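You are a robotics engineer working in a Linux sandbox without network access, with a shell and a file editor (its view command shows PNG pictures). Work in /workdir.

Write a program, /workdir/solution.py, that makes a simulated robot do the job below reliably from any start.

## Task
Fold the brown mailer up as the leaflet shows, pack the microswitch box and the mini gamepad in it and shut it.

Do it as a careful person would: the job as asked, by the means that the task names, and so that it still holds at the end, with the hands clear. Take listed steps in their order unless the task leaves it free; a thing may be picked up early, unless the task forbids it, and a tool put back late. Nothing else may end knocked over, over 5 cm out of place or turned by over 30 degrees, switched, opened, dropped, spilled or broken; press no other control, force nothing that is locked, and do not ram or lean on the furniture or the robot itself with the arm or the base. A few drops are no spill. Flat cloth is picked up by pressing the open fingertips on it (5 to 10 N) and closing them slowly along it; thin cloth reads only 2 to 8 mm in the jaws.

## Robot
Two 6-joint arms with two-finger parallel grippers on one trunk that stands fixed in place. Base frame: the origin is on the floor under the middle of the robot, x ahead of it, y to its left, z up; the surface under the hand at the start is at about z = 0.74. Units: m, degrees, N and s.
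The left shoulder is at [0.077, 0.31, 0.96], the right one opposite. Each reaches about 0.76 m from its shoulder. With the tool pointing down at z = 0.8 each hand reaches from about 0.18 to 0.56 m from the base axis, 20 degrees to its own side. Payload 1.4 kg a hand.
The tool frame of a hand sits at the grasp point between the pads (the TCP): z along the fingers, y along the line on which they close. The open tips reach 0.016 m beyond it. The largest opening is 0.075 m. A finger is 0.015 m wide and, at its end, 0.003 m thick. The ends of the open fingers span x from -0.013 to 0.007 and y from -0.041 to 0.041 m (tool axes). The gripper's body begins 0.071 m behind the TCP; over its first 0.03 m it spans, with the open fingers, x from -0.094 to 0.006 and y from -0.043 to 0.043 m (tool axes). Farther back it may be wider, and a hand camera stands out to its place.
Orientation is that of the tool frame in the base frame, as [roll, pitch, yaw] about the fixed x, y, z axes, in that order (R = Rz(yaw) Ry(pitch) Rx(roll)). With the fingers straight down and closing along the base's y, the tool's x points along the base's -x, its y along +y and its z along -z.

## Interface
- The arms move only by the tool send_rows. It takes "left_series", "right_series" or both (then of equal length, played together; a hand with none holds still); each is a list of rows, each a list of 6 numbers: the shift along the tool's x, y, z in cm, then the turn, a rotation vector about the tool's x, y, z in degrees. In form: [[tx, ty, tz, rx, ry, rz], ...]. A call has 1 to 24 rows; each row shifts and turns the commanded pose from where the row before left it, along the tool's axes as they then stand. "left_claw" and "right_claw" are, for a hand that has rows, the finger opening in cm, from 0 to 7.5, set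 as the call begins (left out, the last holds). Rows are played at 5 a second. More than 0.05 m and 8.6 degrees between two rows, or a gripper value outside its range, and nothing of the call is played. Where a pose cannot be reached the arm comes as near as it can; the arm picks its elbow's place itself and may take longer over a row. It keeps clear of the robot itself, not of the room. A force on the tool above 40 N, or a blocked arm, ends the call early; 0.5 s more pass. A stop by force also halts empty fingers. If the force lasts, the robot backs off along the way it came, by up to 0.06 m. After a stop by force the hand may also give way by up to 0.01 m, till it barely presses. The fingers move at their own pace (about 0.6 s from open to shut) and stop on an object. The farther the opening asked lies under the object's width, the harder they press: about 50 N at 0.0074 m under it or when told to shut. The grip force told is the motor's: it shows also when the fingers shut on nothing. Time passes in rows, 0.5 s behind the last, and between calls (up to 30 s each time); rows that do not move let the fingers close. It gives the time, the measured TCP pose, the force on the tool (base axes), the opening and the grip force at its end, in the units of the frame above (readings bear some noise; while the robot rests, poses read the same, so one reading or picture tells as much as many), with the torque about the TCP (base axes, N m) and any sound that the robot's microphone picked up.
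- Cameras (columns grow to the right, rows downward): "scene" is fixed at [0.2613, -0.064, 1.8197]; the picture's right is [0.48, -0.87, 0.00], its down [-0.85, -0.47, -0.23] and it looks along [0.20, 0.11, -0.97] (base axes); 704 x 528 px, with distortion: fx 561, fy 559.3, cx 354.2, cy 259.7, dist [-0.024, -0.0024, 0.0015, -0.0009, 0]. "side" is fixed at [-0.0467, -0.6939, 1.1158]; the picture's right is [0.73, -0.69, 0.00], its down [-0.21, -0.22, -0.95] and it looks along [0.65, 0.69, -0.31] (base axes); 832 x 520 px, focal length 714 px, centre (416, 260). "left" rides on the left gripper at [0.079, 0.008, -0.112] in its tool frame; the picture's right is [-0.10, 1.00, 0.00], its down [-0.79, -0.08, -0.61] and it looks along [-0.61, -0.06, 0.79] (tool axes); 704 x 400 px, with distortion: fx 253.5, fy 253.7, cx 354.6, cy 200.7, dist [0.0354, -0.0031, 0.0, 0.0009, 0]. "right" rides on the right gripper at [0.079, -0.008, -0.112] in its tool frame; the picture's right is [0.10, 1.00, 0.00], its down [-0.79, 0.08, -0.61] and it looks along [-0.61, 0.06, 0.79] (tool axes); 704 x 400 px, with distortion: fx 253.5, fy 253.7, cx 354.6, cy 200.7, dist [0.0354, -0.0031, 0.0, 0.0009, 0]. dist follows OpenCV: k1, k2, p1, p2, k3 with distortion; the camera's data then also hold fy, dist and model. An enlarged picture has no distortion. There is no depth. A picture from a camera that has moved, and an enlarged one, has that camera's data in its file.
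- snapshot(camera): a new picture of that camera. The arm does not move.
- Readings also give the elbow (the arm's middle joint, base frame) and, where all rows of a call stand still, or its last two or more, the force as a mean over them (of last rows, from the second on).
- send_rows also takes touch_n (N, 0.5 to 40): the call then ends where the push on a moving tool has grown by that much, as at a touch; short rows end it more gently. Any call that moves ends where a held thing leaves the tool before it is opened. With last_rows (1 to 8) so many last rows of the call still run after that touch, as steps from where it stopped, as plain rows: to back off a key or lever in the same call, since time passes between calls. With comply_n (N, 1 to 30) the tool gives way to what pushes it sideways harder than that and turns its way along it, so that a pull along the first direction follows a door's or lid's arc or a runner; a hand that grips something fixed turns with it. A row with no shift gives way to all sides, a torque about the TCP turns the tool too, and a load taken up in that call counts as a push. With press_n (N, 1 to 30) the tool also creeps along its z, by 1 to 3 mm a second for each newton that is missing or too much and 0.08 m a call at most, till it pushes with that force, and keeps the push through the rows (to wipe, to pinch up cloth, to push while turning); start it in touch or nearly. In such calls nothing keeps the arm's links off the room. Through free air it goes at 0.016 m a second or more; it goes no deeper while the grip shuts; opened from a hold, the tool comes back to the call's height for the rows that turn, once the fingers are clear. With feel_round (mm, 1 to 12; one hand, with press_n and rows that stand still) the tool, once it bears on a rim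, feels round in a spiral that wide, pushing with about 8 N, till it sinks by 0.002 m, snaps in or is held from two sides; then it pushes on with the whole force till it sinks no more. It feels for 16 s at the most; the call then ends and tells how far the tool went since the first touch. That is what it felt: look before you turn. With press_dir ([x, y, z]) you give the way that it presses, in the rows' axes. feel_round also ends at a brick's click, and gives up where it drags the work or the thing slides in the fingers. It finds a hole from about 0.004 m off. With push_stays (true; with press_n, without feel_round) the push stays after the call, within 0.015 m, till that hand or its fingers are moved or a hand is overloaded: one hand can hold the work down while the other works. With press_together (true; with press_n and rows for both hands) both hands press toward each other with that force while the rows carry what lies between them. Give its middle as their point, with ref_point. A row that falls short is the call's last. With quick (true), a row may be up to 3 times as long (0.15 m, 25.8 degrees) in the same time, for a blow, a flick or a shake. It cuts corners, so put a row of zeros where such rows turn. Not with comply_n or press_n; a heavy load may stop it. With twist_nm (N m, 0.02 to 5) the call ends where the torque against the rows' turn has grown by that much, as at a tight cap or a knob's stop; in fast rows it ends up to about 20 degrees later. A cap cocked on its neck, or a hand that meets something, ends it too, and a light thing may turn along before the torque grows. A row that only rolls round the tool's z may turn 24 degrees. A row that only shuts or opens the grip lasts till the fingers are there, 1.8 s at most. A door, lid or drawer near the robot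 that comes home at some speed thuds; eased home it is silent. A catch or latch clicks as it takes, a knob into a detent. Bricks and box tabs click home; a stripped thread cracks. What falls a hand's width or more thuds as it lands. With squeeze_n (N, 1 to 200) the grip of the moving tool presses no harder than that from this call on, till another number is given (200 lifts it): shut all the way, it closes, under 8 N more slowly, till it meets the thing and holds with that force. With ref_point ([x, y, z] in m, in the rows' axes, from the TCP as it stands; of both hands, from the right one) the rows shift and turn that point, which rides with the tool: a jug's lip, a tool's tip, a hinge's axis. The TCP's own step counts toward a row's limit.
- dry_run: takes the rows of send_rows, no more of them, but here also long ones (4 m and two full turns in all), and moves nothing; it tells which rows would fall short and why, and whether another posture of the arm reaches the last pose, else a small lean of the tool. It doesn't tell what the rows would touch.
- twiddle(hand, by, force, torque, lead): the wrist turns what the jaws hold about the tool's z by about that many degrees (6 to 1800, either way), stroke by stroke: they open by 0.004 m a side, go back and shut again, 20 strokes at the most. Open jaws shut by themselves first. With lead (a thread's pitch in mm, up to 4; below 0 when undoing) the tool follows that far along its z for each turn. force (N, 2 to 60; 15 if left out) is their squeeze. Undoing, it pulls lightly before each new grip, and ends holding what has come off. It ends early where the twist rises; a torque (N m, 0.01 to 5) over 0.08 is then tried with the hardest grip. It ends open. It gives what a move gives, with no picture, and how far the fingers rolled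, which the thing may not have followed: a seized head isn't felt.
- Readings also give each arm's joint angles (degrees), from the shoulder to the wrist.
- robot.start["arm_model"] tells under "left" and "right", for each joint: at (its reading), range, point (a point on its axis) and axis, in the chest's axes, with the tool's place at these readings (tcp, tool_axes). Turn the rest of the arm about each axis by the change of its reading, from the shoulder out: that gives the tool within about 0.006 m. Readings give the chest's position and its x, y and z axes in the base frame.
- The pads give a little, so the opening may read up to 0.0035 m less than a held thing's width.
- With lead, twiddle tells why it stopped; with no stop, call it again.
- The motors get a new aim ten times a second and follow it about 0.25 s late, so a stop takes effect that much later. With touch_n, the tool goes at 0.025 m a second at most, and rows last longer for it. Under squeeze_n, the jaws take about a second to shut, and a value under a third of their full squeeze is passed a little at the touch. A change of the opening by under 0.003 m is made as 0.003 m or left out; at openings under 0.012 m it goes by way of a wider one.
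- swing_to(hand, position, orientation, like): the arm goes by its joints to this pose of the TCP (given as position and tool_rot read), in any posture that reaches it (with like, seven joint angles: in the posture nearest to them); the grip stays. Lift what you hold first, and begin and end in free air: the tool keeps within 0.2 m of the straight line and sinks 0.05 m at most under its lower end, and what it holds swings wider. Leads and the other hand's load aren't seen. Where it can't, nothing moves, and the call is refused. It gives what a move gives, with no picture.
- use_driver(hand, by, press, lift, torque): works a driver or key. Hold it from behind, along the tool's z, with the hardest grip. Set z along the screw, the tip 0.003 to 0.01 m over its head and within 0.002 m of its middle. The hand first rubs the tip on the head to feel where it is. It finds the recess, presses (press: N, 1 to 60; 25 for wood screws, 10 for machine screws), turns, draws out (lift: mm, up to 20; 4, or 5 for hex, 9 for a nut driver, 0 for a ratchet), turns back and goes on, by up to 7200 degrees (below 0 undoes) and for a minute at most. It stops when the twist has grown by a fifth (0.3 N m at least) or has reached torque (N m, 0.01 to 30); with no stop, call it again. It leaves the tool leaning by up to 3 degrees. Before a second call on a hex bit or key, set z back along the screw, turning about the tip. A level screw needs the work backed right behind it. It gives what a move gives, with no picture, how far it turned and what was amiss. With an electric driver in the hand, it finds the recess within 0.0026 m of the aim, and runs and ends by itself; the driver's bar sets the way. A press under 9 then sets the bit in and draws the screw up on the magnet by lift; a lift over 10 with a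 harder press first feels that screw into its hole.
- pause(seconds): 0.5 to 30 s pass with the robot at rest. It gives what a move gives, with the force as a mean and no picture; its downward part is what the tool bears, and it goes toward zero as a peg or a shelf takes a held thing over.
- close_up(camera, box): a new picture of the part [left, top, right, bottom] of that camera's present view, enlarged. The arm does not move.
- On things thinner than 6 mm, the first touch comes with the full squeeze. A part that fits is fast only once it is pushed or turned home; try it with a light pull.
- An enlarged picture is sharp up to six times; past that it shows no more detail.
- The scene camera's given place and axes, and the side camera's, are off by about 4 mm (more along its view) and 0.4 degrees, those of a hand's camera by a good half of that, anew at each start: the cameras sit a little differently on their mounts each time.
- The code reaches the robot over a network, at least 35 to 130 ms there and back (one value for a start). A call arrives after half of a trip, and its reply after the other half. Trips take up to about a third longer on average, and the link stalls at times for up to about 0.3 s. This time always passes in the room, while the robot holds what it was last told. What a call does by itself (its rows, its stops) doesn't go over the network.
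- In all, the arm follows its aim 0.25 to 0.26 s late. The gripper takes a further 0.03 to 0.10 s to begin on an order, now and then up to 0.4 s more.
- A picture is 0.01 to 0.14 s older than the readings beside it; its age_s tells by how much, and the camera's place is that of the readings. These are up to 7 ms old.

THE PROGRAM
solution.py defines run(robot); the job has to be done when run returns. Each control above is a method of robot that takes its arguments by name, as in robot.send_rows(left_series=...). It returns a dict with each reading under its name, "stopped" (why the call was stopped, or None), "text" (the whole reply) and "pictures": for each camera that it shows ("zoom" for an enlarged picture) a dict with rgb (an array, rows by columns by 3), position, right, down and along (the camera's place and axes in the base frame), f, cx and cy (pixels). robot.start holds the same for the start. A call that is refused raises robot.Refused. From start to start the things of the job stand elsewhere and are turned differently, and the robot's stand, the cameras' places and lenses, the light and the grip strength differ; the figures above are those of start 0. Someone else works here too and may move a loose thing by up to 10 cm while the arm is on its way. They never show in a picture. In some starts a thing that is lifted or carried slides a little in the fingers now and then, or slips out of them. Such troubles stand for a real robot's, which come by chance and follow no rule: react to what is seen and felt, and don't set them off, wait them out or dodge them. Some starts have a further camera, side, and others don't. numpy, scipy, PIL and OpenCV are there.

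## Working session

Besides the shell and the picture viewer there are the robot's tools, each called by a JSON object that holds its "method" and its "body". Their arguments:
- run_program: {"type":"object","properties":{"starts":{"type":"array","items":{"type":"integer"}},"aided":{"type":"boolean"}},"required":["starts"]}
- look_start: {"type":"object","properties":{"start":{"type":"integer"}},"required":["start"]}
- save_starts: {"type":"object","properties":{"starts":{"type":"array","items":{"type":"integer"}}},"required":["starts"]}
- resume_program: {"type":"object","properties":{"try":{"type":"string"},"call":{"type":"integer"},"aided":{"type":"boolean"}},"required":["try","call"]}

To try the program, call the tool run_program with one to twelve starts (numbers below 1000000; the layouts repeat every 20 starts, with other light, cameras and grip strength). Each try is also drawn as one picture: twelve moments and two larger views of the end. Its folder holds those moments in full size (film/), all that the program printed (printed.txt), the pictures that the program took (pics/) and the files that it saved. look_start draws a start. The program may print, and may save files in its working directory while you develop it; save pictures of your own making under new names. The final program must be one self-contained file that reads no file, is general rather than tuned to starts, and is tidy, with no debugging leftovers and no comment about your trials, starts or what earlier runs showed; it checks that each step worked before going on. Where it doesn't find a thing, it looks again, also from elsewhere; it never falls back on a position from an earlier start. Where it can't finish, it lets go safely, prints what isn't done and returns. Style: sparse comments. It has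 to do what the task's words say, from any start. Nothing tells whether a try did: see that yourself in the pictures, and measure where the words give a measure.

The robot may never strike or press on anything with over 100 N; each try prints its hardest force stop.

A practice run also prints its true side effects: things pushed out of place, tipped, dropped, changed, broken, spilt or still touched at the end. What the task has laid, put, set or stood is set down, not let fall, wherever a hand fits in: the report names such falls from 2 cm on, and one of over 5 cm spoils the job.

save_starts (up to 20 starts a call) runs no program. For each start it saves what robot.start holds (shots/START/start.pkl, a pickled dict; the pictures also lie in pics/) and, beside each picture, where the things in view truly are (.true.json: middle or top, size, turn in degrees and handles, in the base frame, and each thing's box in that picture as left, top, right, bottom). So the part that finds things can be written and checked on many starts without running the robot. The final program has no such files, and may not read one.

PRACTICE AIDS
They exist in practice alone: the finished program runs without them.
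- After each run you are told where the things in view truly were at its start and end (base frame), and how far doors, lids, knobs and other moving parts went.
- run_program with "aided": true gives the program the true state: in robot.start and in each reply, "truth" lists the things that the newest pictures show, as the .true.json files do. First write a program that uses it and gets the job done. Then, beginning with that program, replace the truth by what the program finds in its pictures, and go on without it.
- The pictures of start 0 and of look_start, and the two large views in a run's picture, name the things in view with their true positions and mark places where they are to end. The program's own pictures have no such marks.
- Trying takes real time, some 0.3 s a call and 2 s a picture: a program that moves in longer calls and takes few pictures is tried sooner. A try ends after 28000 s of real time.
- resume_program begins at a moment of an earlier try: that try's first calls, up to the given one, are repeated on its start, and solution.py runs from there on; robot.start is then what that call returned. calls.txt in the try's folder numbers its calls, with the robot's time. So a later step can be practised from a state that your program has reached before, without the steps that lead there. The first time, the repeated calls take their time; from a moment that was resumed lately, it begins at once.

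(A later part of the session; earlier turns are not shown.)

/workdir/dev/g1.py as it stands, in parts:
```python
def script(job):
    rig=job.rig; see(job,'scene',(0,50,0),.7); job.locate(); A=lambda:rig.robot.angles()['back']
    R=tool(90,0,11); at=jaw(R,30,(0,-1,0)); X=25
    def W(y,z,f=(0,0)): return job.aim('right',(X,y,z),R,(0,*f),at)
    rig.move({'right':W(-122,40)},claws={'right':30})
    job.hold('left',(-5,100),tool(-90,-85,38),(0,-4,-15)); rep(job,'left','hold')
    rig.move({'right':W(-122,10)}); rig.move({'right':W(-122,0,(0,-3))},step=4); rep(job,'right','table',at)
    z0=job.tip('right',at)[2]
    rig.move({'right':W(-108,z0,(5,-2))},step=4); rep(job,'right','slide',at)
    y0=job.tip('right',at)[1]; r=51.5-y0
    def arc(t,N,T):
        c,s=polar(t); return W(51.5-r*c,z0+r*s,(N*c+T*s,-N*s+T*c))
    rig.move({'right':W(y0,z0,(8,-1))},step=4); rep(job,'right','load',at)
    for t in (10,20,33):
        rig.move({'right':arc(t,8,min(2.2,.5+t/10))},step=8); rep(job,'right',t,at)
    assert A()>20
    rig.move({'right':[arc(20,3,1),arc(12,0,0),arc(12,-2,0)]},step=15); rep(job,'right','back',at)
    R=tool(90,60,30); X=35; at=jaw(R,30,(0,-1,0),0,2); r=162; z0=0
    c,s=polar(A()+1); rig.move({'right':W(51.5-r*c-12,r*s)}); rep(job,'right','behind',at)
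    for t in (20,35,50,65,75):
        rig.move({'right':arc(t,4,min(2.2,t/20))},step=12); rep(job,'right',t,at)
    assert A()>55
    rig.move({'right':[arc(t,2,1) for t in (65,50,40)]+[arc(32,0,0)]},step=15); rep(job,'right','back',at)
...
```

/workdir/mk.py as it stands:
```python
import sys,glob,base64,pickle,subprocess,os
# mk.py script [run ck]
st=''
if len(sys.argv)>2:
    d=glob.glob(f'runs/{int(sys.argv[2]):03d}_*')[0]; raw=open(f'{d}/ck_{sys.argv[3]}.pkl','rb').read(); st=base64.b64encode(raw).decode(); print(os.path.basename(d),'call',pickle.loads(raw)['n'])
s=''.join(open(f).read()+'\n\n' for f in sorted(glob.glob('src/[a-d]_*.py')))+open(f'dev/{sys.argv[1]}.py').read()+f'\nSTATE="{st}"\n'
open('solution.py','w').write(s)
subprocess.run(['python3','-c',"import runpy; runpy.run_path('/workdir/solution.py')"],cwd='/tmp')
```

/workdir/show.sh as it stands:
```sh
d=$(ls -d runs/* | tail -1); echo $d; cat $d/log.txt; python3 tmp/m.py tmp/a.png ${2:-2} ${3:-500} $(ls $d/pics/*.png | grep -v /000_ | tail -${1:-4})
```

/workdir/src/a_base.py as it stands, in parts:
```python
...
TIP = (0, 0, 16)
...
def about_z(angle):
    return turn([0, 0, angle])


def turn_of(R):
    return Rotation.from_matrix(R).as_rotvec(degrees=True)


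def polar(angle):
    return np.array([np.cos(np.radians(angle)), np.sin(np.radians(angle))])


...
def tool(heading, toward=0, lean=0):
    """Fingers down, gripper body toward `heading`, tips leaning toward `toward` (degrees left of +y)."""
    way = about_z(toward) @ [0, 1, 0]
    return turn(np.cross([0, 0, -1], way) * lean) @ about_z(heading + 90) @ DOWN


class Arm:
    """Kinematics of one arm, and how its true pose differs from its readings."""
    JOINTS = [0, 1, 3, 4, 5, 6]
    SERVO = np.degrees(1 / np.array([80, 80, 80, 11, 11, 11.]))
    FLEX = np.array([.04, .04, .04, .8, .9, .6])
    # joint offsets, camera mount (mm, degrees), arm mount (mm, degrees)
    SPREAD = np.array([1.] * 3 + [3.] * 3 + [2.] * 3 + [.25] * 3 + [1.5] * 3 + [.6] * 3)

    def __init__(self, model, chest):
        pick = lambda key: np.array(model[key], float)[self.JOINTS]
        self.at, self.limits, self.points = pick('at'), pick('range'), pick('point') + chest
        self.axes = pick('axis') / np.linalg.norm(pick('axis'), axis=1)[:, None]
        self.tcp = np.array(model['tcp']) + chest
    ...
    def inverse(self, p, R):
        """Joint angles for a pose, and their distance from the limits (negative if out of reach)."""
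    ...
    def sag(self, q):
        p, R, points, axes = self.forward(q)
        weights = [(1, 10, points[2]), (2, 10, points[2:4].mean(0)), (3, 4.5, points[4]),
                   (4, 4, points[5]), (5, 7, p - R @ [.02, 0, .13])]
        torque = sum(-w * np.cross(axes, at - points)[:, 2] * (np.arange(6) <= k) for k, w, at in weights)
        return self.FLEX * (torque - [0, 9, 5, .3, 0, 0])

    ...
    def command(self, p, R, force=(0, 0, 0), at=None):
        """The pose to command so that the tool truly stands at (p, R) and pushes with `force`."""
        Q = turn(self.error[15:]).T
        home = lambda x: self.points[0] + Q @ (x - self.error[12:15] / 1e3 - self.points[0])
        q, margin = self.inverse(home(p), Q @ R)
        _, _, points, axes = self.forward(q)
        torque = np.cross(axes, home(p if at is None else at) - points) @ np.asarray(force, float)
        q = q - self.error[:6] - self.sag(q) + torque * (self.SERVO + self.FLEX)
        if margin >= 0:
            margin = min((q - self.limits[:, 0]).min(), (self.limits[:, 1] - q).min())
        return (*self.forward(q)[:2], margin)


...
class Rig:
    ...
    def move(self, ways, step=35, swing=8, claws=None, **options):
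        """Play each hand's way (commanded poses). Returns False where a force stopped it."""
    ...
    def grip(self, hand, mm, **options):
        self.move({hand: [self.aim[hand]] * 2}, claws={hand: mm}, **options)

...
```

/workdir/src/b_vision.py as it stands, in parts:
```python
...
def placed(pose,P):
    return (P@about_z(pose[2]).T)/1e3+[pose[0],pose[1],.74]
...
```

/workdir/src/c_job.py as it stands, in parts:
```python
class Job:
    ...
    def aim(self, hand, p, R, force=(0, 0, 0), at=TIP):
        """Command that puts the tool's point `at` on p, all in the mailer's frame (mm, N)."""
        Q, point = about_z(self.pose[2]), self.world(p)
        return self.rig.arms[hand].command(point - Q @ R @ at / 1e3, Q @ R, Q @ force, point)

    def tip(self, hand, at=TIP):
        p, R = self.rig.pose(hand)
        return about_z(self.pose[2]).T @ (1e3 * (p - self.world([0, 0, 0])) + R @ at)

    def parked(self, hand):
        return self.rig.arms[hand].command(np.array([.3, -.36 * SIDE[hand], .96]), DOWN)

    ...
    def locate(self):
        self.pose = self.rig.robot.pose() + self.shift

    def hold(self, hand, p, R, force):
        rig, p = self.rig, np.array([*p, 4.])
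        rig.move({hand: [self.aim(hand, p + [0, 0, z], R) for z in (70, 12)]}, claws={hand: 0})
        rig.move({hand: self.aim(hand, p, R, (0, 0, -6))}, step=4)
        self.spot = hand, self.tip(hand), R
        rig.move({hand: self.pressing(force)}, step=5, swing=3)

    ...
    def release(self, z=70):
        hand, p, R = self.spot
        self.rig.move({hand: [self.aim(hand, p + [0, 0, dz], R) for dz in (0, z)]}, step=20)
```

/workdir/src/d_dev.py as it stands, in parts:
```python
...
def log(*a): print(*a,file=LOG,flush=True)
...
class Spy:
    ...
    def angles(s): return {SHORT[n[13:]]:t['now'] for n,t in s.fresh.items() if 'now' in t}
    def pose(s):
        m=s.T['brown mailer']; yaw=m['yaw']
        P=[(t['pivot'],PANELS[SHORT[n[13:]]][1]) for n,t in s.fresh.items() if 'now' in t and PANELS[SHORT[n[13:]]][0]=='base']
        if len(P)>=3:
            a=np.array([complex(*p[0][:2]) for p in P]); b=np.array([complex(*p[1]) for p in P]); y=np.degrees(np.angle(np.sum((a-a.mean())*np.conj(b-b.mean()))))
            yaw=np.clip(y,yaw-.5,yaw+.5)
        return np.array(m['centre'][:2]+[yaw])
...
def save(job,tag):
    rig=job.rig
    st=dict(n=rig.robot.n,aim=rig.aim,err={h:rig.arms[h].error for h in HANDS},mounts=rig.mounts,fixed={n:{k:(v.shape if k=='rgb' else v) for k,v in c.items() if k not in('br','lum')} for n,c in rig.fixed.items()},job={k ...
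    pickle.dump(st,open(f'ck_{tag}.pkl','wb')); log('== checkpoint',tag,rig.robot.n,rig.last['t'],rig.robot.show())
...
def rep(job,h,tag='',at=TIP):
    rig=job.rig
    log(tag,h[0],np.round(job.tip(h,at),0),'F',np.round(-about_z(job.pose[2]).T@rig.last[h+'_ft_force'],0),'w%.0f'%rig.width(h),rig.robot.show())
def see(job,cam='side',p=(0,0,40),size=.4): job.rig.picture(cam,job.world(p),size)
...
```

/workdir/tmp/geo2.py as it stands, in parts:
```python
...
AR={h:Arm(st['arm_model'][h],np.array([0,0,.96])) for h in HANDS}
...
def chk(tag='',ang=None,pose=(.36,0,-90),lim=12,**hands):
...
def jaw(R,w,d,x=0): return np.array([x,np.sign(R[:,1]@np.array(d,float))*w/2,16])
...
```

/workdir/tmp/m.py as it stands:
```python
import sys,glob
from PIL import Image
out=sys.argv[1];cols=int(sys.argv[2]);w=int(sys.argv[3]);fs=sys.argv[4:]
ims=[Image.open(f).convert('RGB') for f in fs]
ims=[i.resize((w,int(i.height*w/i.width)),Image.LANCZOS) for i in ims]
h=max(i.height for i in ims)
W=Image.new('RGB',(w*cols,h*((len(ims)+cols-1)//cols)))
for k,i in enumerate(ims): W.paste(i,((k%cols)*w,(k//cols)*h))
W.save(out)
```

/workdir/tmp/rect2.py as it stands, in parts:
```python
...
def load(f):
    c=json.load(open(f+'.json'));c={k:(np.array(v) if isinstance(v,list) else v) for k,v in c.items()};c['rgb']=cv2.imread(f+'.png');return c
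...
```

```bash
cd /workdir && cut -c1-200 runs/032_start7/calls.txt | tail -13; cat > tmp/t.py <<'E'
exec(open('/workdir/tmp/geo2.py').read())
P=(.389,-.016,-88); Q=about_z(-88)
def off(h,p,R,f):
    pt=placed(P,np.array(p,float)); a=AR[h].command(pt-Q@R@TIP/1e3,Q@R,(0,0,0),pt); b=AR[h].command(pt-Q@R@TIP/1e3,Q@R,Q@f,pt)
    print(f,(Q.T@(b[0]-a[0]))*1e3,np.linalg.norm(b[0]-a[0])*1e3//1,turn_of(b[1]@a[1].T), AR[h].inverse(*b[:2])[0]-AR[h].inverse(*a[:2])[0])
for f in ((0,0,-6),(0,-2,-15),(0,-4,-15),(0,0,-15),(3,0,-15),(6,0,-15)): off('left',(-5,100,4),tool(-90,-85,38),f)
for f in ((0,5,0),(0,8,0)): off('right',(25,-110,0),tool(90,0,11),f)
E
python3 tmp/t.py; grep -rhi "blocked" runs/*/log.txt | cut -c1-160
```

```text
24 27.7 s send_rows
25 27.9 s close_up
26 29.8 s send_rows
27 32.2 s send_rows
28 35.5 s send_rows
29 40.3 s send_rows
30 41.1 s send_rows
31 42.6 s send_rows
32 45.9 s send_rows
33 49.1 s send_rows
34 50.6 s send_rows
35 51.8 s send_rows
36 53.1 s send_rows
(0, 0, -6) [-19. -21. -31.] 41.0 [5. 5. 1.] [0. 2. 1. 3. 2. 0.]
(0, -2, -15) [-52. -74. -73.] 116.0 [13. 16.  1.] [ 0.  6.  4. 10.  4.  1.]
(0, -4, -15) [-54. -92. -74.] 129.0 [13. 19.  1.] [ 1.  6.  4. 12.  2.  1.]
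(0, 0, -15) [-51. -56. -70.] 103.0 [12. 12.  2.] [0. 6. 3. 7. 5. 0.]
(3, 0, -15) [-32. -53. -64.] 89.0 [ 9. 11.  0.] [1. 5. 3. 5. 3. 0.]
(6, 0, -15) [-13. -51. -57.] 77.0 [ 5.  9. -2.] [2. 5. 2. 3. 0. 0.]
(0, 5, 0) [-10.  29.  10.] 32.0 [ 2. -7. -0.] [-1. -0. -1. -4.  4. -1.]
(0, 8, 0) [-15.  46.  17.] 51.0 [  3. -11.  -1.] [-1. -1. -1. -7.  7. -2.]
   >> stopped in row 18 (left hand): the arm was blocked (hand on something outside); the commanded pose is now the measured one
```

```bash
cd /workdir && python3 - <<'E'
s=open('src/a_base.py').read()
s=s.replace("""        q = q - self.error[:6] - self.sag(q) + torque * (self.SERVO + self.FLEX)
""","""        strain = torque * (self.SERVO + self.FLEX)
        q = q - self.error[:6] - self.sag(q) + strain * min(1, self.MOST_STRAIN / (np.abs(strain).max() + 1e-9))
""").replace("""    FLEX = np""","""    MOST_STRAIN = 9.5
    FLEX = np""")
open('src/a_base.py','w').write(s)
s=open('dev/g1.py').read()
s=s.replace("job.hold('left',(-5,100),tool(-90,-85,38),(0,-4,-15))","job.hold('left',(-10,100),tool(-90,-85,36),(1,-2,-15))").replace("X=25","X=30").replace("(8,-1)","(7,-1)").replace("arc(t,8,","arc(t,7,").replace("(10,20,33)","(10,20,30)")
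open('dev/g1.py','w').write(s)
E
python3 mk.py g1 25 placed
```

```text
025_start7 call 24
```

{"method": "resume_program", "body": {"try": "025_start7", "call": 24, "aided": true}}

```text
start 7: the program ran to its end; ended at 105 s after 46 calls; force stops 0; side effects: none; picture: runs/033_start7/film.png
truly, at the start (base frame, m): brown mailer middle [0.412, -0.028, 0.741], turned -83.0 degrees; microswitch box middle [0.514, -0.332, 0.748], turned -22.0 degrees; brown mailer inside top [0.416, -0.027, 0.743], turned -83.0 degrees; mini gamepad middle [0.439, 0.347, 0.748], turned -146.0 degrees; brown mailer right front ear middle [0.347, -0.145, 0.741], turned to -0.0 degrees (shut 90.0, open 0.0); brown mailer front wall middle [0.332, -0.038, 0.741], turned to 0.0 degrees (shut 90.0, open 0.0); brown mailer right outer wall middle [0.428, -0.145, 0.741], turned to -0.0 degrees (shut 90.0, open 0.0); brown mailer right wall top middle [0.432, -0.177, 0.741], turned to -0.0 degrees (shut 90.0, open 0.0); brown mailer right inner wall middle [0.436, -0.209, 0.741], turned to -0.0 degrees (shut 90.0, open 0.0); brown mailer left front ear middle [0.32, 0.069, 0.741], turned to -0.0 degrees (shut 90.0, open 0.0); brown mailer right back ear middle [0.505, -0.124, 0.741], turned to 0.0 degrees (shut 90.0, open 0.0); brown mailer back wall middle [0.493, -0.017, 0.741], turned to -0.0 degrees (shut 90.0, open 0.0); brown mailer left outer wall middle [0.397, 0.089, 0.741], turned to -0.0 degrees (shut 90.0, open 0.0); brown mailer left wall top middle [0.393, 0.122, 0.741], turned to -0.0 degrees (shut 90.0, open 0.0); brown mailer left back ear middle [0.477, 0.089, 0.741], turned to 0.0 degrees (shut 90.0, open 0.0); brown mailer right lid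 wing middle [0.584, -0.105, 0.741], turned to 0.0 degrees (shut 90.0, open 0.0)
truly, at the end (base frame, m): brown mailer middle [0.518, 0.011, 0.782], turned -66.0 degrees; microswitch box middle [0.514, -0.332, 0.748], turned -22.0 degrees; brown mailer inside top [0.522, 0.013, 0.78], turned -66.0 degrees; mini gamepad middle [0.439, 0.347, 0.748], turned -146.0 degrees; brown mailer left lid wing middle [0.608, 0.158, 0.742], turned to 0.2 degrees (shut 90.0, open 0.0); brown mailer left back ear middle [0.53, 0.134, 0.742], turned to 0.1 degrees (shut 90.0, open 0.0); brown mailer left wall top middle [0.458, 0.149, 0.782], turned to 0.2 degrees (shut 90.0, open 0.0); brown mailer left inner wall middle [0.445, 0.179, 0.782], turned to -0.0 degrees (shut 90.0, open 0.0); brown mailer left outer wall middle [0.471, 0.119, 0.782], turned to 0.2 degrees (shut 90.0, open 0.0); brown mailer front wall middle [0.472, -0.009, 0.845], turned to 0.8 degrees (shut 90.0, open 0.0); brown mailer right front ear middle [0.516, -0.107, 0.845], turned to 1.2 degrees (shut 90.0, open 0.0); brown mailer lid middle [0.648, 0.068, 0.742], turned to 0.5 degrees (shut 90.0, open 0.0); brown mailer back wall middle [0.575, 0.036, 0.742], turned to 50.6 degrees (shut 90.0, open 0.0); brown mailer left front ear middle [0.43, 0.09, 0.844], turned to 0.0 degrees (shut 90.0, open 0.0); brown mailer tuck flap middle [0.717, 0.098, 0.742], turned to 0.1 degrees (shut 90.0, open 0.0); brown mailer right outer wall middle [0.566, -0.097, 0.782], turned to 0.1 degrees (shut 90.0, open 0.0)
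truly, parts that move: brown mailer right front ear turns from 90 (shut) to 0 (open) degrees: -0 at the start, -0.4 to 1.8 on the way, 1.2 at the end; brown mailer front wall turns from 90 (shut) to 0 (open) degrees: 0 at the start, -4.1 to 6.8 on the way, 0.8 at the end; brown mailer right outer wall turns from 90 (shut) to 0 (open) degrees: -0 at the start, -0 to 0.3 on the way, 0.1 at the end; brown mailer right wall top turns from 90 (shut) to 0 (open) degrees: -0 at the start, -0 to 0.1 on the way, 0.1 at the end; brown mailer right inner wall turns from 90 (shut) to 0 (open) degrees: -0 at the start, -0 to -0 on the way, -0 at the end; brown mailer left front ear turns from 90 (shut) to 0 (open) degrees: -0 at the start, -0 to -0 on the way, 0 at the end; brown mailer right back ear turns from 90 (shut) to 0 (open) degrees: 0 at the start, 0 to 0.3 on the way, 0.3 at the end; brown mailer back wall turns from 90 (shut) to 0 (open) degrees: -0 at the start, -0 to 107.9 on the way, 50.6 at the end
```

```bash
cd /workdir && sh show.sh 3 3 450
```

```text
runs/033_start7
hold l [-8. 95. 10.] F [  1.  -2. -14.] w0  | 0.389 -0.016 -88
table r [  30. -124.    0.] F [ 0. -1. -6.] w30  | 0.389 -0.016 -88
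slide r [  31. -111.    1.] F [-2.  8. -1.] w30  | 0.389 -0.016 -87
load r [  32. -113.    1.] F [ 0.  5. -1.] w30  | 0.389 -0.016 -87
10 r [  32. -110.   26.] F [1. 5. 1.] w30 back=8 front=3 | 0.390 -0.016 -87 tilt 8
20 r [  33. -103.   54.] F [-5.  9.  1.] w30 back=16 front=6 | 0.392 -0.017 -87 tilt 17
30 r [ 33. -92.  78.] F [-0.  6.  0.] w30 back=26 front=7 | 0.395 -0.017 -87 tilt 26
back r [  32. -118.   34.] F [-1. -0.  0.] w30 back=4 | 0.390 -0.017 -87 tilt 4
behind r [  37. -123.   16.] F [ 1.  0. -5.] w30 back=2 | 0.390 -0.017 -87 tilt 2
20 r [  38. -110.   50.] F [-0.  5.  2.] w30 back=13 | 0.391 -0.017 -87 tilt 13
35 r [ 38. -98.  86.] F [0. 8. 2.] w30 back=24 front=5 | 0.394 -0.017 -87 tilt 25
50 r [ 38. -64. 119.] F [-3.  5. -1.] w30 back=43 front=6 | 0.404 -0.017 -86 tilt 43
65 r [ 35. -11. 145.] F [-2.  6.  1.] w30 back=65 front=5 | 0.420 -0.016 -86 tilt 65
75 r [ 35.  11. 152.] F [-3. 10.  2.] w30 back=74 front=5 | 0.427 -0.015 -86 tilt 74
back r [ 36. -87.  87.] F [ 2. -3. -0.] w30 back=32 front=1 | 0.398 -0.017 -86 tilt 32
rel l [-12.  93.  73.] F [1. 2. 4.] w0 back=32 front=1 | 0.398 -0.017 -86 tilt 32
== checkpoint t1 45 67.3 back=32 front=1 | 0.398 -0.017 -86 tilt 32
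hold l [-44. 176.  10.] F [ -0.   3. -12.] w0 back=31 front=1 | 0.398 -0.017 -86 tilt 32
50 r [ 41. -44. 124.] F [-3.  5.  1.] w30 back=50 front=1 lid=3 | 0.411 -0.016 -86 tilt 52
65 r [ 42.  -9. 149.] F [-0.  3.  1.] w30 back=59 front=2 lid=8 | 0.422 -0.016 -86 tilt 66
80 r [ 44.  26. 157.] F [-5.  9.  1.] w30 back=71 front=2 lid=9 | 0.434 -0.015 -86 tilt 80
95 r [ 41.  65. 144.] F [-3. 10.  1.] w30 back=86 front=2 lid=9 | 0.447 -0.014 -86 tilt 95
105 r [ 42.  89. 138.] F [-2.  8.  0.] w30 back=97 front=2 lid=9 | 0.457 -0.014 -86 tilt 106
115 r [ 44. 110. 128.] F [-4. 13.  0.] w30 back=108 front=2 lid=8 | 0.465 -0.013 -86 tilt 116
free r [ 44. 111. 127.] F [-1.  3.  0.] w30 back=66 front=2 | 0.525 -0.006 -67 tilt 68
125 r [ 49. 129. 109.] F [ 3. -5. -0.] w30 back=72 front=2 | 0.529 -0.005 -67 tilt 73
135 r [ 51. 143.  90.] F [-1.  2. -1.] w30 back=75 front=2 | 0.532 -0.003 -67 tilt 77
145 r [ 46. 161.  83.] F [-4. 15. -3.] w30 back=83 | 0.538 -0.001 -67 tilt 83
150 r [ 44. 166.  84.] F [-3.  7. -8.] w30 back=87 front=-4 | 0.541 0.000 -66 tilt 87
cyc r [ 43. 169.  83.] F [-1.  8. -6.] w30 back=86 front=-3 | 0.541 0.007 -66 tilt 86
cyc r [ 41. 170.  83.] F [-2.  8. -5.] w30 back=84 front=-2 | 0.541 0.012 -66 tilt 84
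cyc r [ 41. 170.  82.] F [-0.  7. -6.] w30 back=83 fearR=2 | 0.541 0.015 -66 tilt 83
back r [ 45.   1. 136.] F [ 1. -3. -1.] w30 back=51 fearR=1 | 0.518 0.011 -66 tilt 51
off r [ 45. -10. 182.] F [ 1. -0.  3.] w30 back=51 fearR=1 | 0.518 0.011 -66 tilt 51
== checkpoint end 70 104.9 back=51 fearR=1 | 0.518 0.011 -66 tilt 51
```

```bash
cd /workdir
cat > tmp/t.py <<'E'
exec(open('/workdir/tmp/geo2.py').read())
for P in ((.33,0,-90),(.37,0,-90),(.37,-.04,-90)):
 for RR,X,RL,XL in ((tool(90,60,30),45,tool(-90,-90,40),(-45,203)),(tool(90,60,30),45,tool(-90,-80,40),(-45,225)),):
  for th in (130,):
    c,s=polar(th); r=146
    chk(f'th{th}',dict(back=th,tip=1),pose=P,left=((*XL,3),RL,0,TIP),right=((X,51.5-r*c-3,max(1,r*s)),RR,30,jaw(RR,30,(0,-1,0))))
E
python3 tmp/t.py; python3 - <<'E'
import json,glob,numpy as np
for n in range(20):
    T={t['name']:t for t in json.load(open(f'/workdir/shots/{n}/pics/000_scene.true.json'))['things']}
    print(n,[(k[:5],T[k]['centre'][:2],T[k]['yaw']) for k in ('brown mailer','microswitch box','mini gamepad') if k in T],[k for k in T if not k.startswith(('brown','micro','mini'))])
E
```

```text
th130: [l ik 51 finger-lid -1 finger-tuck 3 body-front 6] [r ik 57 finger-front -0] arms 60 body-finger
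th130: [l ik 54 finger-tuck -1] [r ik 57 finger-front -0] arms 60 body-finger
th130: [l ik 38 finger-lid -1 finger-tuck 3 body-front 6] [r ik 51 finger-front -0] arms 60 body-finger
th130: [l ik 45 finger-tuck -1] [r ik 51 finger-front -0] arms 60 body-finger
th130: [l ik 25 finger-lid -1 finger-tuck 3 body-front 6] [r ik 53 finger-front -0] arms 60 body-finger
th130: [l ik 35 finger-tuck -1] [r ik 53 finger-front -0] arms 60 body-finger
0 [('brown', [0.44, -0.079], -62.0), ('micro', [0.491, -0.357], 126.0), ('mini ', [0.504, 0.319], 45.0)] []
1 [('brown', [0.431, 0.042], -82.0), ('micro', [0.471, -0.23], -154.0), ('mini ', [0.57, 0.373], -156.0)] []
2 [('brown', [0.248, -0.069], -105.0), ('micro', [0.338, -0.325], -64.0), ('mini ', [0.39, 0.297], 163.0)] []
3 [('brown', [0.267, -0.097], -65.0), ('micro', [0.301, -0.399], -4.0), ('mini ', [0.382, 0.214], 122.0)] []
4 [('brown', [0.33, -0.089], -63.0), ('micro', [0.398, -0.352], 110.0), ('mini ', [0.413, 0.273], 14.0)] []
5 [('brown', [0.362, 0.068], -77.0), ('micro', [0.41, -0.213], -164.0), ('mini ', [0.527, 0.427], 86.0)] []
6 [('brown', [0.374, 0.067], -66.0), ('micro', [0.353, -0.224], -14.0), ('mini ', [0.468, 0.37], -42.0)] []
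7 [('brown', [0.412, -0.028], -83.0), ('micro', [0.514, -0.332], -22.0), ('mini ', [0.439, 0.347], -146.0)] []
8 [('brown', [0.342, 0.053], -73.0), ('micro', [0.442, -0.288], 59.0), ('mini ', [0.441, 0.358], -87.0)] []
9 [('brown', [0.337, -0.025], -66.0), ('micro', [0.362, -0.394], -87.0), ('mini ', [0.375, 0.24], 143.0)] []
10 [('brown', [0.365, 0.142], -127.0), ('micro', [0.419, -0.221], 107.0), ('mini ', [0.394, 0.476], 165.0)] []
11 [('brown', [0.324, 0.062], -123.0), ('micro', [0.38, -0.229], -105.0), ('mini ', [0.423, 0.423], 11.0)] []
12 [('brown', [0.491, 0.124], -90.0), ('micro', [0.465, -0.208], 17.0), ('mini ', [0.562, 0.469], 123.0)] []
13 [('brown', [0.323, -0.058], -99.0), ('micro', [0.333, -0.394], 117.0), ('mini ', [0.415, 0.263], -42.0)] []
14 [('brown', [0.28, -0.085], -63.0), ('micro', [0.343, -0.359], -65.0), ('mini ', [0.379, 0.268], 54.0)] []
15 [('brown', [0.322, -0.013], -87.0), ('micro', [0.385, -0.27], -152.0), ('mini ', [0.331, 0.37], 127.0)] []
16 [('brown', [0.263, -0.027], -123.0), ('micro', [0.331, -0.367], 35.0), ('mini ', [0.397, 0.33], 112.0)] []
17 [('brown', [0.36, -0.013], -68.0), ('micro', [0.41, -0.338], -53.0), ('mini ', [0.424, 0.278], -55.0)] []
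18 [('brown', [0.428, -0.062], -104.0), ('micro', [0.416, -0.368], -135.0), ('mini ', [0.524, 0.317], -168.0)] []
19 [('brown', [0.344, -0.003], -59.0), ('micro', [0.31, -0.268], -176.0), ('mini ', [0.364, 0.342], 11.0)] []
```

View /workdir/tmp/scenes0.png

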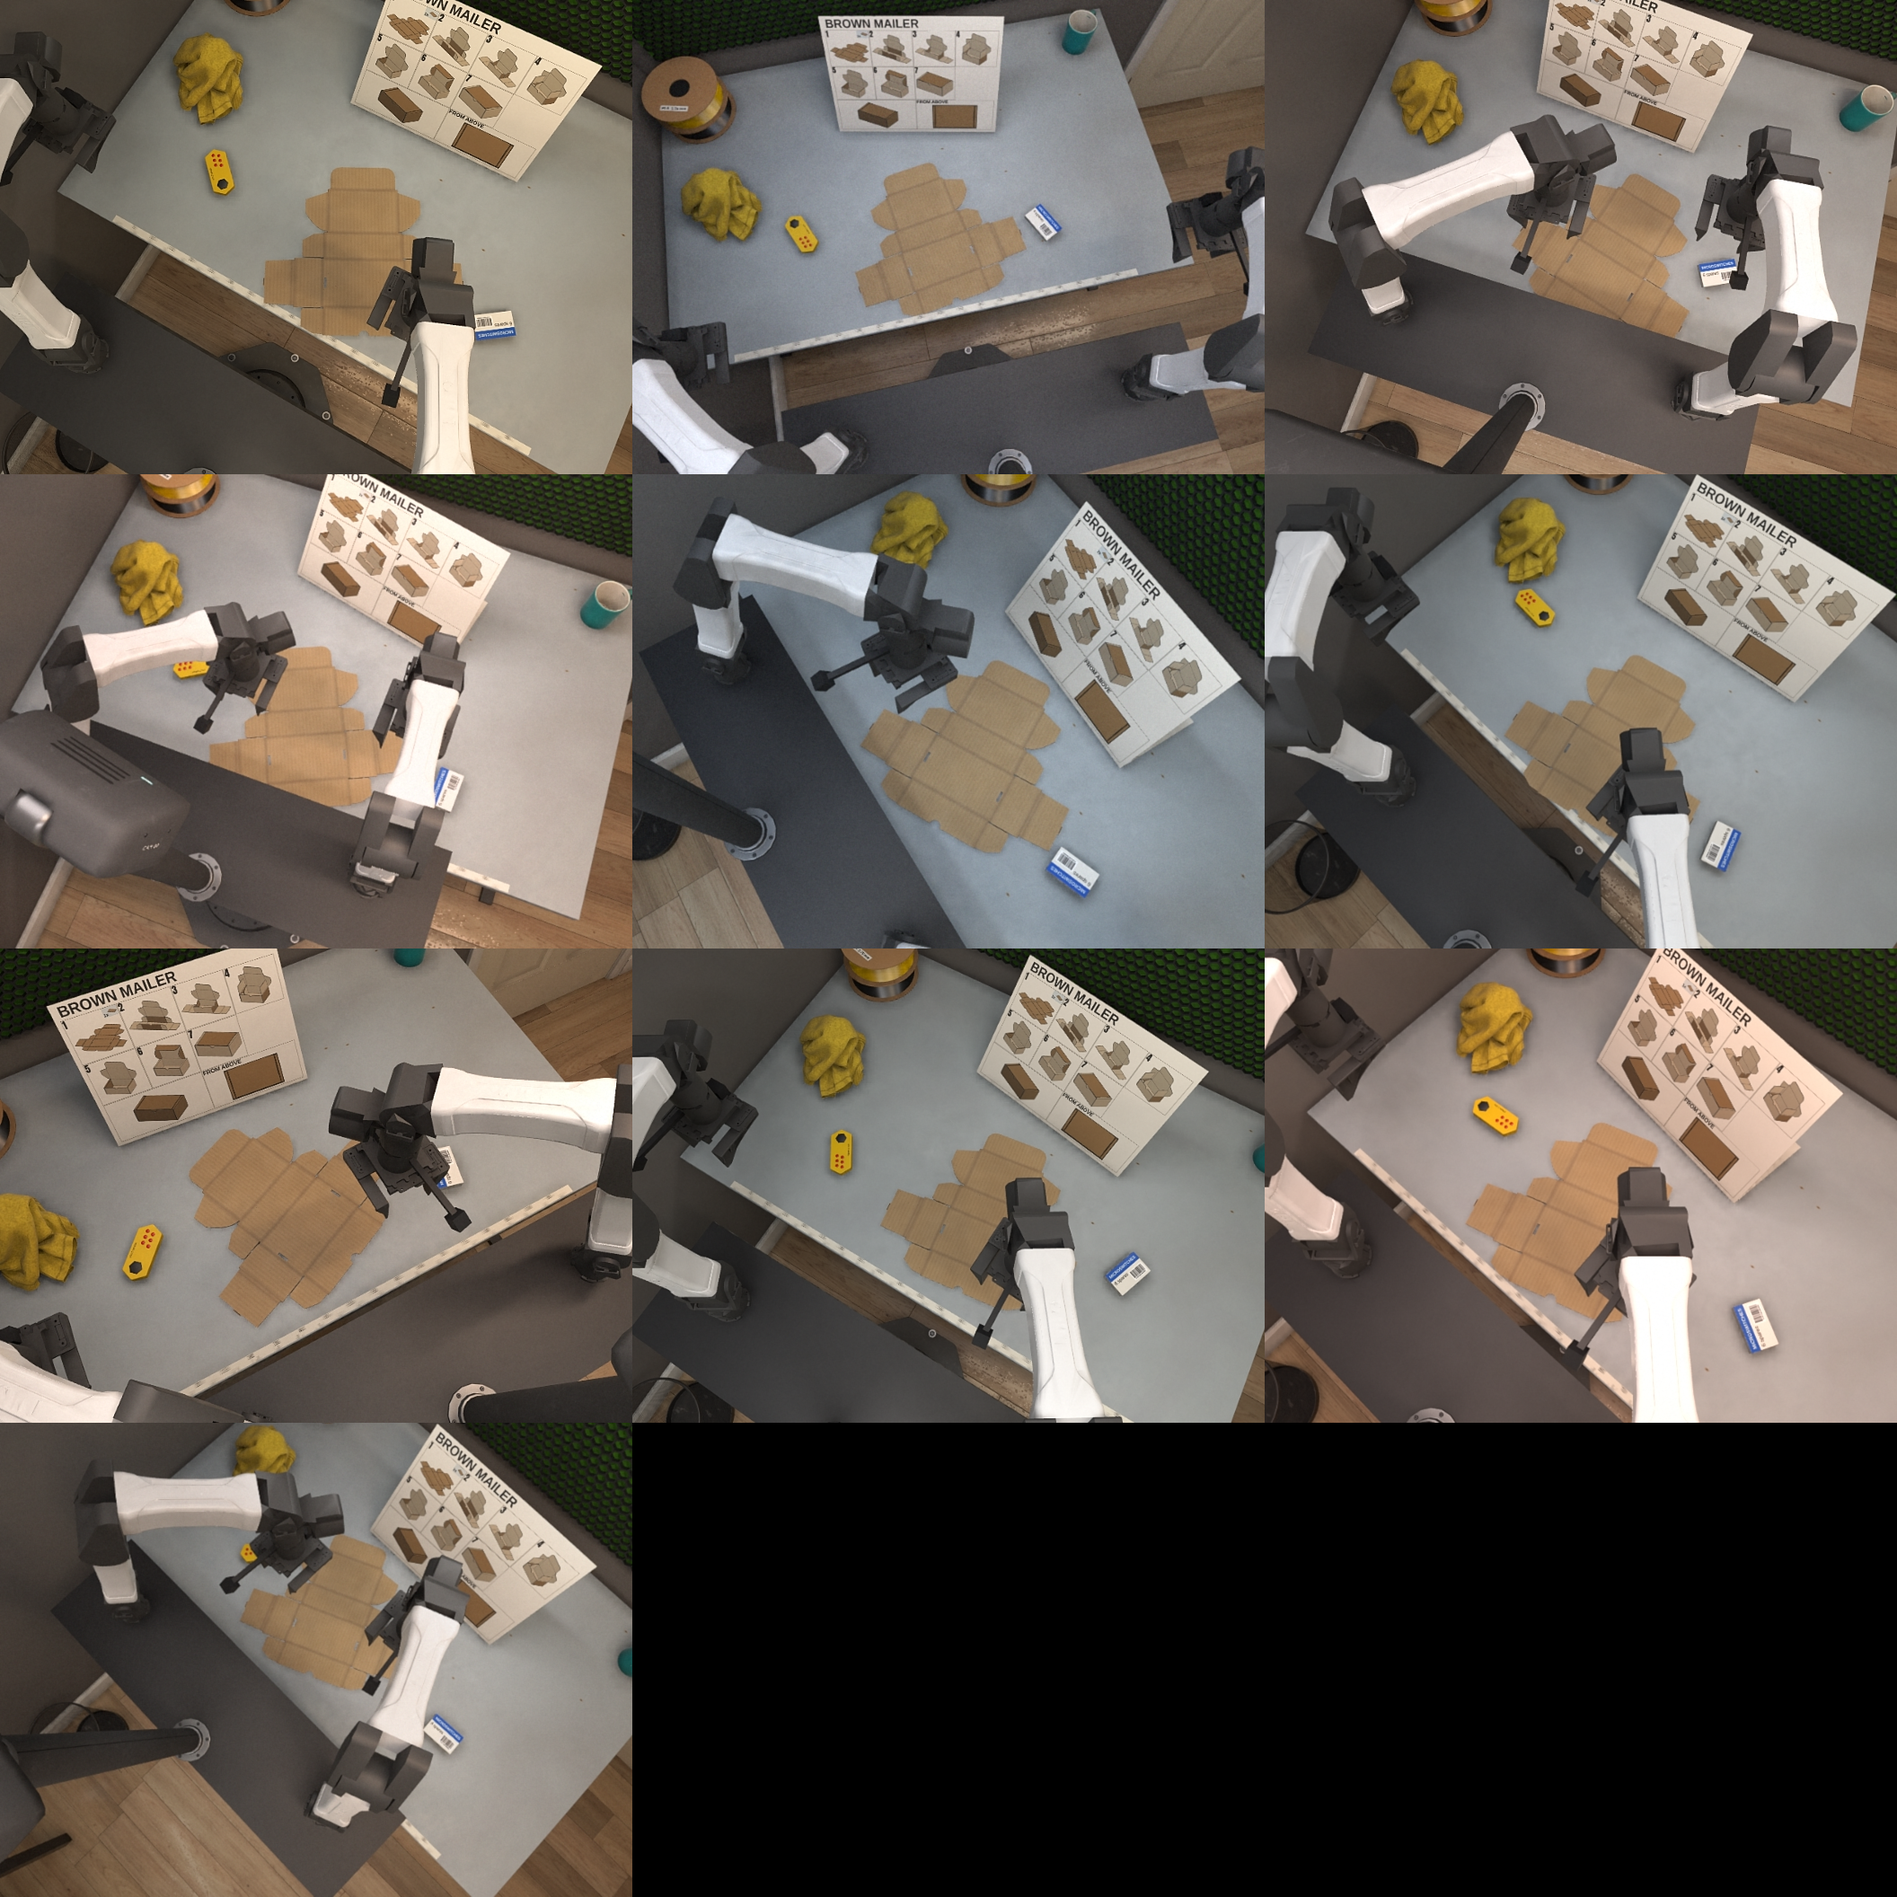

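```bash
cd /workdir && python3 - <<'E'
s=open('src/d_dev.py').read()
s=s.replace("""        m=s.T['brown mailer']; yaw=m['yaw']
""","""        m=s.T['brown mailer']; yaw=m['yaw']
        if m['tilt']>3:
            a=s.T['brown mailer back wall']['axis']; yaw=np.degrees(np.arctan2(a[1],a[0]))
            return np.array([*(np.array(s.T['brown mailer back wall']['pivot'][:2])-51.5e-3*polar(yaw+90)),yaw])
""")
open('src/d_dev.py','w').write(s)
E
cat > dev/g2.py <<'E'
def script(job):
    rig=job.rig; A=lambda n='back':rig.robot.angles()[n]
    R=tool(90,60,30); X=45; at=jaw(R,30,(0,-1,0),0,2); r=162; y0=51.5
    def W(y,z,f=(0,0)): return job.aim('right',(X,y,z),R,(0,*f),at)
    def arc(t,N,T):
        c,s=polar(t); return W(y0-r*c,r*s,(N*c+T*s,-N*s+T*c))
    job.hold('left',(-40,232),tool(-90,-80,38),(0,-1,-10)); rep(job,'left','hold')
    for t in (50,80):
        rig.move({'right':[arc(u,3,u/35) for u in (t-15,t)]},step=12); rep(job,'right',t,at)
    r=146; at=jaw(R,30,(0,-1,0),0)
    for t in (105,130,140):
        rig.move({'right':[arc(u,2,2.4) for u in (t-10,t)]},step=12); rep(job,'right',t,at)
    see(job,'side',(0,80,60),.4)
    rig.move({'left':[job.aim('left',p,job.spot[2]) for p in ((-40,232,3),(-45,235,20),(-200,220,60))]},step=25); rep(job,'right','free',at)
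    for t in (150,155):
        rig.move({'right':arc(t,2,2.6)},step=12); rep(job,'right',t,at)
    see(job,'side',(0,100,40),.4)
    rig.robot.pause(seconds=10); rep(job,'right','held',at)
    rig.move({'right':[arc(t,1,1) for t in (135,120,105,90,80)]+[arc(65,0,0)]},step=20); rep(job,'right','back',at)
    p=job.tip('right',at); rig.move({'right':W(p[1]-10,p[2]+50),'left':job.parked('left')}); rep(job,'right','off',at)
    see(job,'scene',(0,60,60),.6); job.locate(); log(job.pose); save(job,'t2')
    th=A(); X=28; at=np.array([0,0,16.]); R=tool(90,0,90-th); r=200
    a=arc(th,0,0); r=124
    rig.move({'right':[a,arc(th,0,0)]},claws={'right':45},step=20); rig.grip('right',0); rep(job,'right','pinched',at)
    at=np.array([0,0,37.]); r=103; way=[]
    for u in np.linspace(0,1,9)[1:]:
        R=tool(90,0,(90-th)*(1-u)-12*u); c,s=polar(th*(1-u))
        rig.move({'right':W(y0-r*c,1.5+r*s,(0,-6))},step=10); rep(job,'right',round(u,2),at)
    see(job,'side',(0,0,60),.5)
    R0=R; job.hold('left',(-50,18),tool(-90,-80,38),(0,-2,-14)); job.locate(); rep(job,'left','hold')
    rig.grip('right',34); rep(job,'right','open',at)
    R=tool(100,80,36); X=48; y0=-51.5; r=59; at=jaw(R,34,(0,-1,0),0,2)
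    for t in (75,95):
        rig.move({'right':arc(t,3,t/16)},step=8); rep(job,'right',t,at)
    r=47; at=jaw(R,34,(0,-1,0),0)
    for t in (110,125,140,150,155):
        rig.move({'right':arc(t,3,7.5)},step=8); rep(job,'right',t,at)
    see(job,'side',(0,0,60),.4)
    rig.robot.pause(seconds=10); rep(job,'right','held',at)
    rig.move({'right':[arc(t,0,(t-80)/12) for t in (135,115,95,80,65)]},step=12); rep(job,'right','back',at)
    p=job.tip('right',at); rig.move({'right':W(p[1]-5,p[2]+50)}); job.release(); rep(job,'right','off',at)
    see(job,'side',(0,0,60),.5)
E
python3 mk.py g2 33 t1
```

```text
033_start7 call 45
```

{"method": "resume_program", "body": {"try": "033_start7", "call": 45, "aided": true}}

```text
start 7: the program ran to its end; ended at 67 s after 0 calls; force stops 0; side effects: mailer front is still touched; picture: runs/034_start7/film.png
truly, at the start (base frame, m): brown mailer middle [0.412, -0.028, 0.741], turned -83.0 degrees; microswitch box middle [0.514, -0.332, 0.748], turned -22.0 degrees; brown mailer inside top [0.416, -0.027, 0.743], turned -83.0 degrees; mini gamepad middle [0.439, 0.347, 0.748], turned -146.0 degrees; brown mailer right front ear middle [0.347, -0.145, 0.741], turned to -0.0 degrees (shut 90.0, open 0.0); brown mailer front wall middle [0.332, -0.038, 0.741], turned to 0.0 degrees (shut 90.0, open 0.0); brown mailer right outer wall middle [0.428, -0.145, 0.741], turned to -0.0 degrees (shut 90.0, open 0.0); brown mailer right wall top middle [0.432, -0.177, 0.741], turned to -0.0 degrees (shut 90.0, open 0.0); brown mailer right inner wall middle [0.436, -0.209, 0.741], turned to -0.0 degrees (shut 90.0, open 0.0); brown mailer left front ear middle [0.32, 0.069, 0.741], turned to -0.0 degrees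 (shut 90.0, open 0.0); brown mailer right back ear middle [0.505, -0.124, 0.741], turned to 0.0 degrees (shut 90.0, open 0.0); brown mailer back wall middle [0.493, -0.017, 0.741], turned to -0.0 degrees (shut 90.0, open 0.0); brown mailer left outer wall middle [0.397, 0.089, 0.741], turned to -0.0 degrees (shut 90.0, open 0.0); brown mailer left wall top middle [0.393, 0.122, 0.741], turned to -0.0 degrees (shut 90.0, open 0.0); brown mailer left back ear middle [0.477, 0.089, 0.741], turned to 0.0 degrees (shut 90.0, open 0.0); brown mailer right lid wing middle [0.584, -0.105, 0.741], turned to 0.0 degrees (shut 90.0, open 0.0)
truly, at the end (base frame, m): brown mailer middle [0.398, -0.017, 0.769], turned -86.0 degrees; microswitch box middle [0.514, -0.332, 0.748], turned -22.0 degrees; brown mailer inside top [0.402, -0.017, 0.768], turned -86.0 degrees; mini gamepad middle [0.439, 0.347, 0.748], turned -146.0 degrees; brown mailer front wall middle [0.33, -0.022, 0.813], turned to 1.4 degrees (shut 90.0, open 0.0); brown mailer right front ear middle [0.338, -0.129, 0.812], turned to 0.0 degrees (shut 90.0, open 0.0); brown mailer back wall middle [0.471, -0.013, 0.742], turned to 31.6 degrees (shut 90.0, open 0.0); brown mailer lid middle [0.55, -0.008, 0.742], turned to 0.6 degrees (shut 90.0, open 0.0); brown mailer left back ear middle [0.463, 0.094, 0.742], turned to 0.1 degrees (shut 90.0, open 0.0); brown mailer left lid wing middle [0.544, 0.091, 0.742], turned to 0.2 degrees (shut 90.0, open 0.0); brown mailer right outer wall middle [0.406, -0.135, 0.769], turned to 0.1 degrees (shut 90.0, open 0.0); brown mailer left outer wall middle [0.391, 0.101, 0.769], turned to 0.3 degrees (shut 90.0, open 0.0); brown mailer left front ear middle [0.324, 0.086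, 0.812], turned to 0.0 degrees (shut 90.0, open 0.0); brown mailer right back ear middle [0.476, -0.12, 0.742], turned to 0.1 degrees (shut 90.0, open 0.0); brown mailer right wall top middle [0.408, -0.168, 0.769], turned to 0.1 degrees (shut 90.0, open 0.0); brown mailer right lid wing middle [0.557, -0.106, 0.742], turned to 0.1 degrees (shut 90.0, open 0.0)
truly, parts that move: brown mailer right front ear turns from 90 (shut) to 0 (open) degrees: -0 at the start, -0 to -0 on the way, 0 at the end; brown mailer front wall turns from 90 (shut) to 0 (open) degrees: 0 at the start, 0 to 6.8 on the way, 1.4 at the end; brown mailer right outer wall turns from 90 (shut) to 0 (open) degrees: -0 at the start, -0 to 0.1 on the way, 0.1 at the end; brown mailer right wall top turns from 90 (shut) to 0 (open) degrees: -0 at the start, -0 to 0.1 on the way, 0.1 at the end; brown mailer right inner wall turns from 90 (shut) to 0 (open) degrees: -0 at the start, -0 to -0 on the way, -0 at the end; brown mailer left front ear turns from 90 (shut) to 0 (open) degrees: -0 at the start, -0 to -0 on the way, 0 at the end; brown mailer right back ear turns from 90 (shut) to 0 (open) degrees: 0 at the start, 0 to 0.1 on the way, 0.1 at the end; brown mailer back wall turns from 90 (shut) to 0 (open) degrees: -0 at the start, -0 to 73.6 on the way, 31.6 at the end
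```

```bash
cd /workdir && sh show.sh 6 3 450
```

```text
runs/034_start7
Traceback (most recent call last):
  File "solution.py", line 464, in run
    try: script(job)
         ~~~~~~^^^^^
  File "solution.py", line 475, in script
    job.hold('left',(-40,232),tool(-90,-80,38),(0,-1,-10)); rep(job,'left','hold')
    ~~~~~~~~^^^^^^^^^^^^^^^^^^^^^^^^^^^^^^^^^^^^^^^^^^^^^^
  File "solution.py", line 400, in hold
    rig.move({hand: [self.aim(hand, p + [0, 0, z], R) for z in (70, 12)]}, claws={hand: 0})
    ~~~~~~~~^^^^^^^^^^^^^^^^^^^^^^^^^^^^^^^^^^^^^^^^^^^^^^^^^^^^^^^^^^^^^^^^^^^^^^^^^^^^^^^
  File "solution.py", line 189, in move
    raise Failed(f'the {h} hand cannot reach its place')
<run_path>.Failed: the left hand cannot reach its place

== checkpoint end 45 67.3 back=32 front=1 | 0.398 -0.017 -86 tilt 32ls: cannot access 'runs/034_start7/pics/*.png': No such file or directory
Traceback (most recent call last):
  File "/workdir/tmp/m.py", line 6, in <module>
    h=max(i.height for i in ims)
ValueError: max() iterable argument is empty
```

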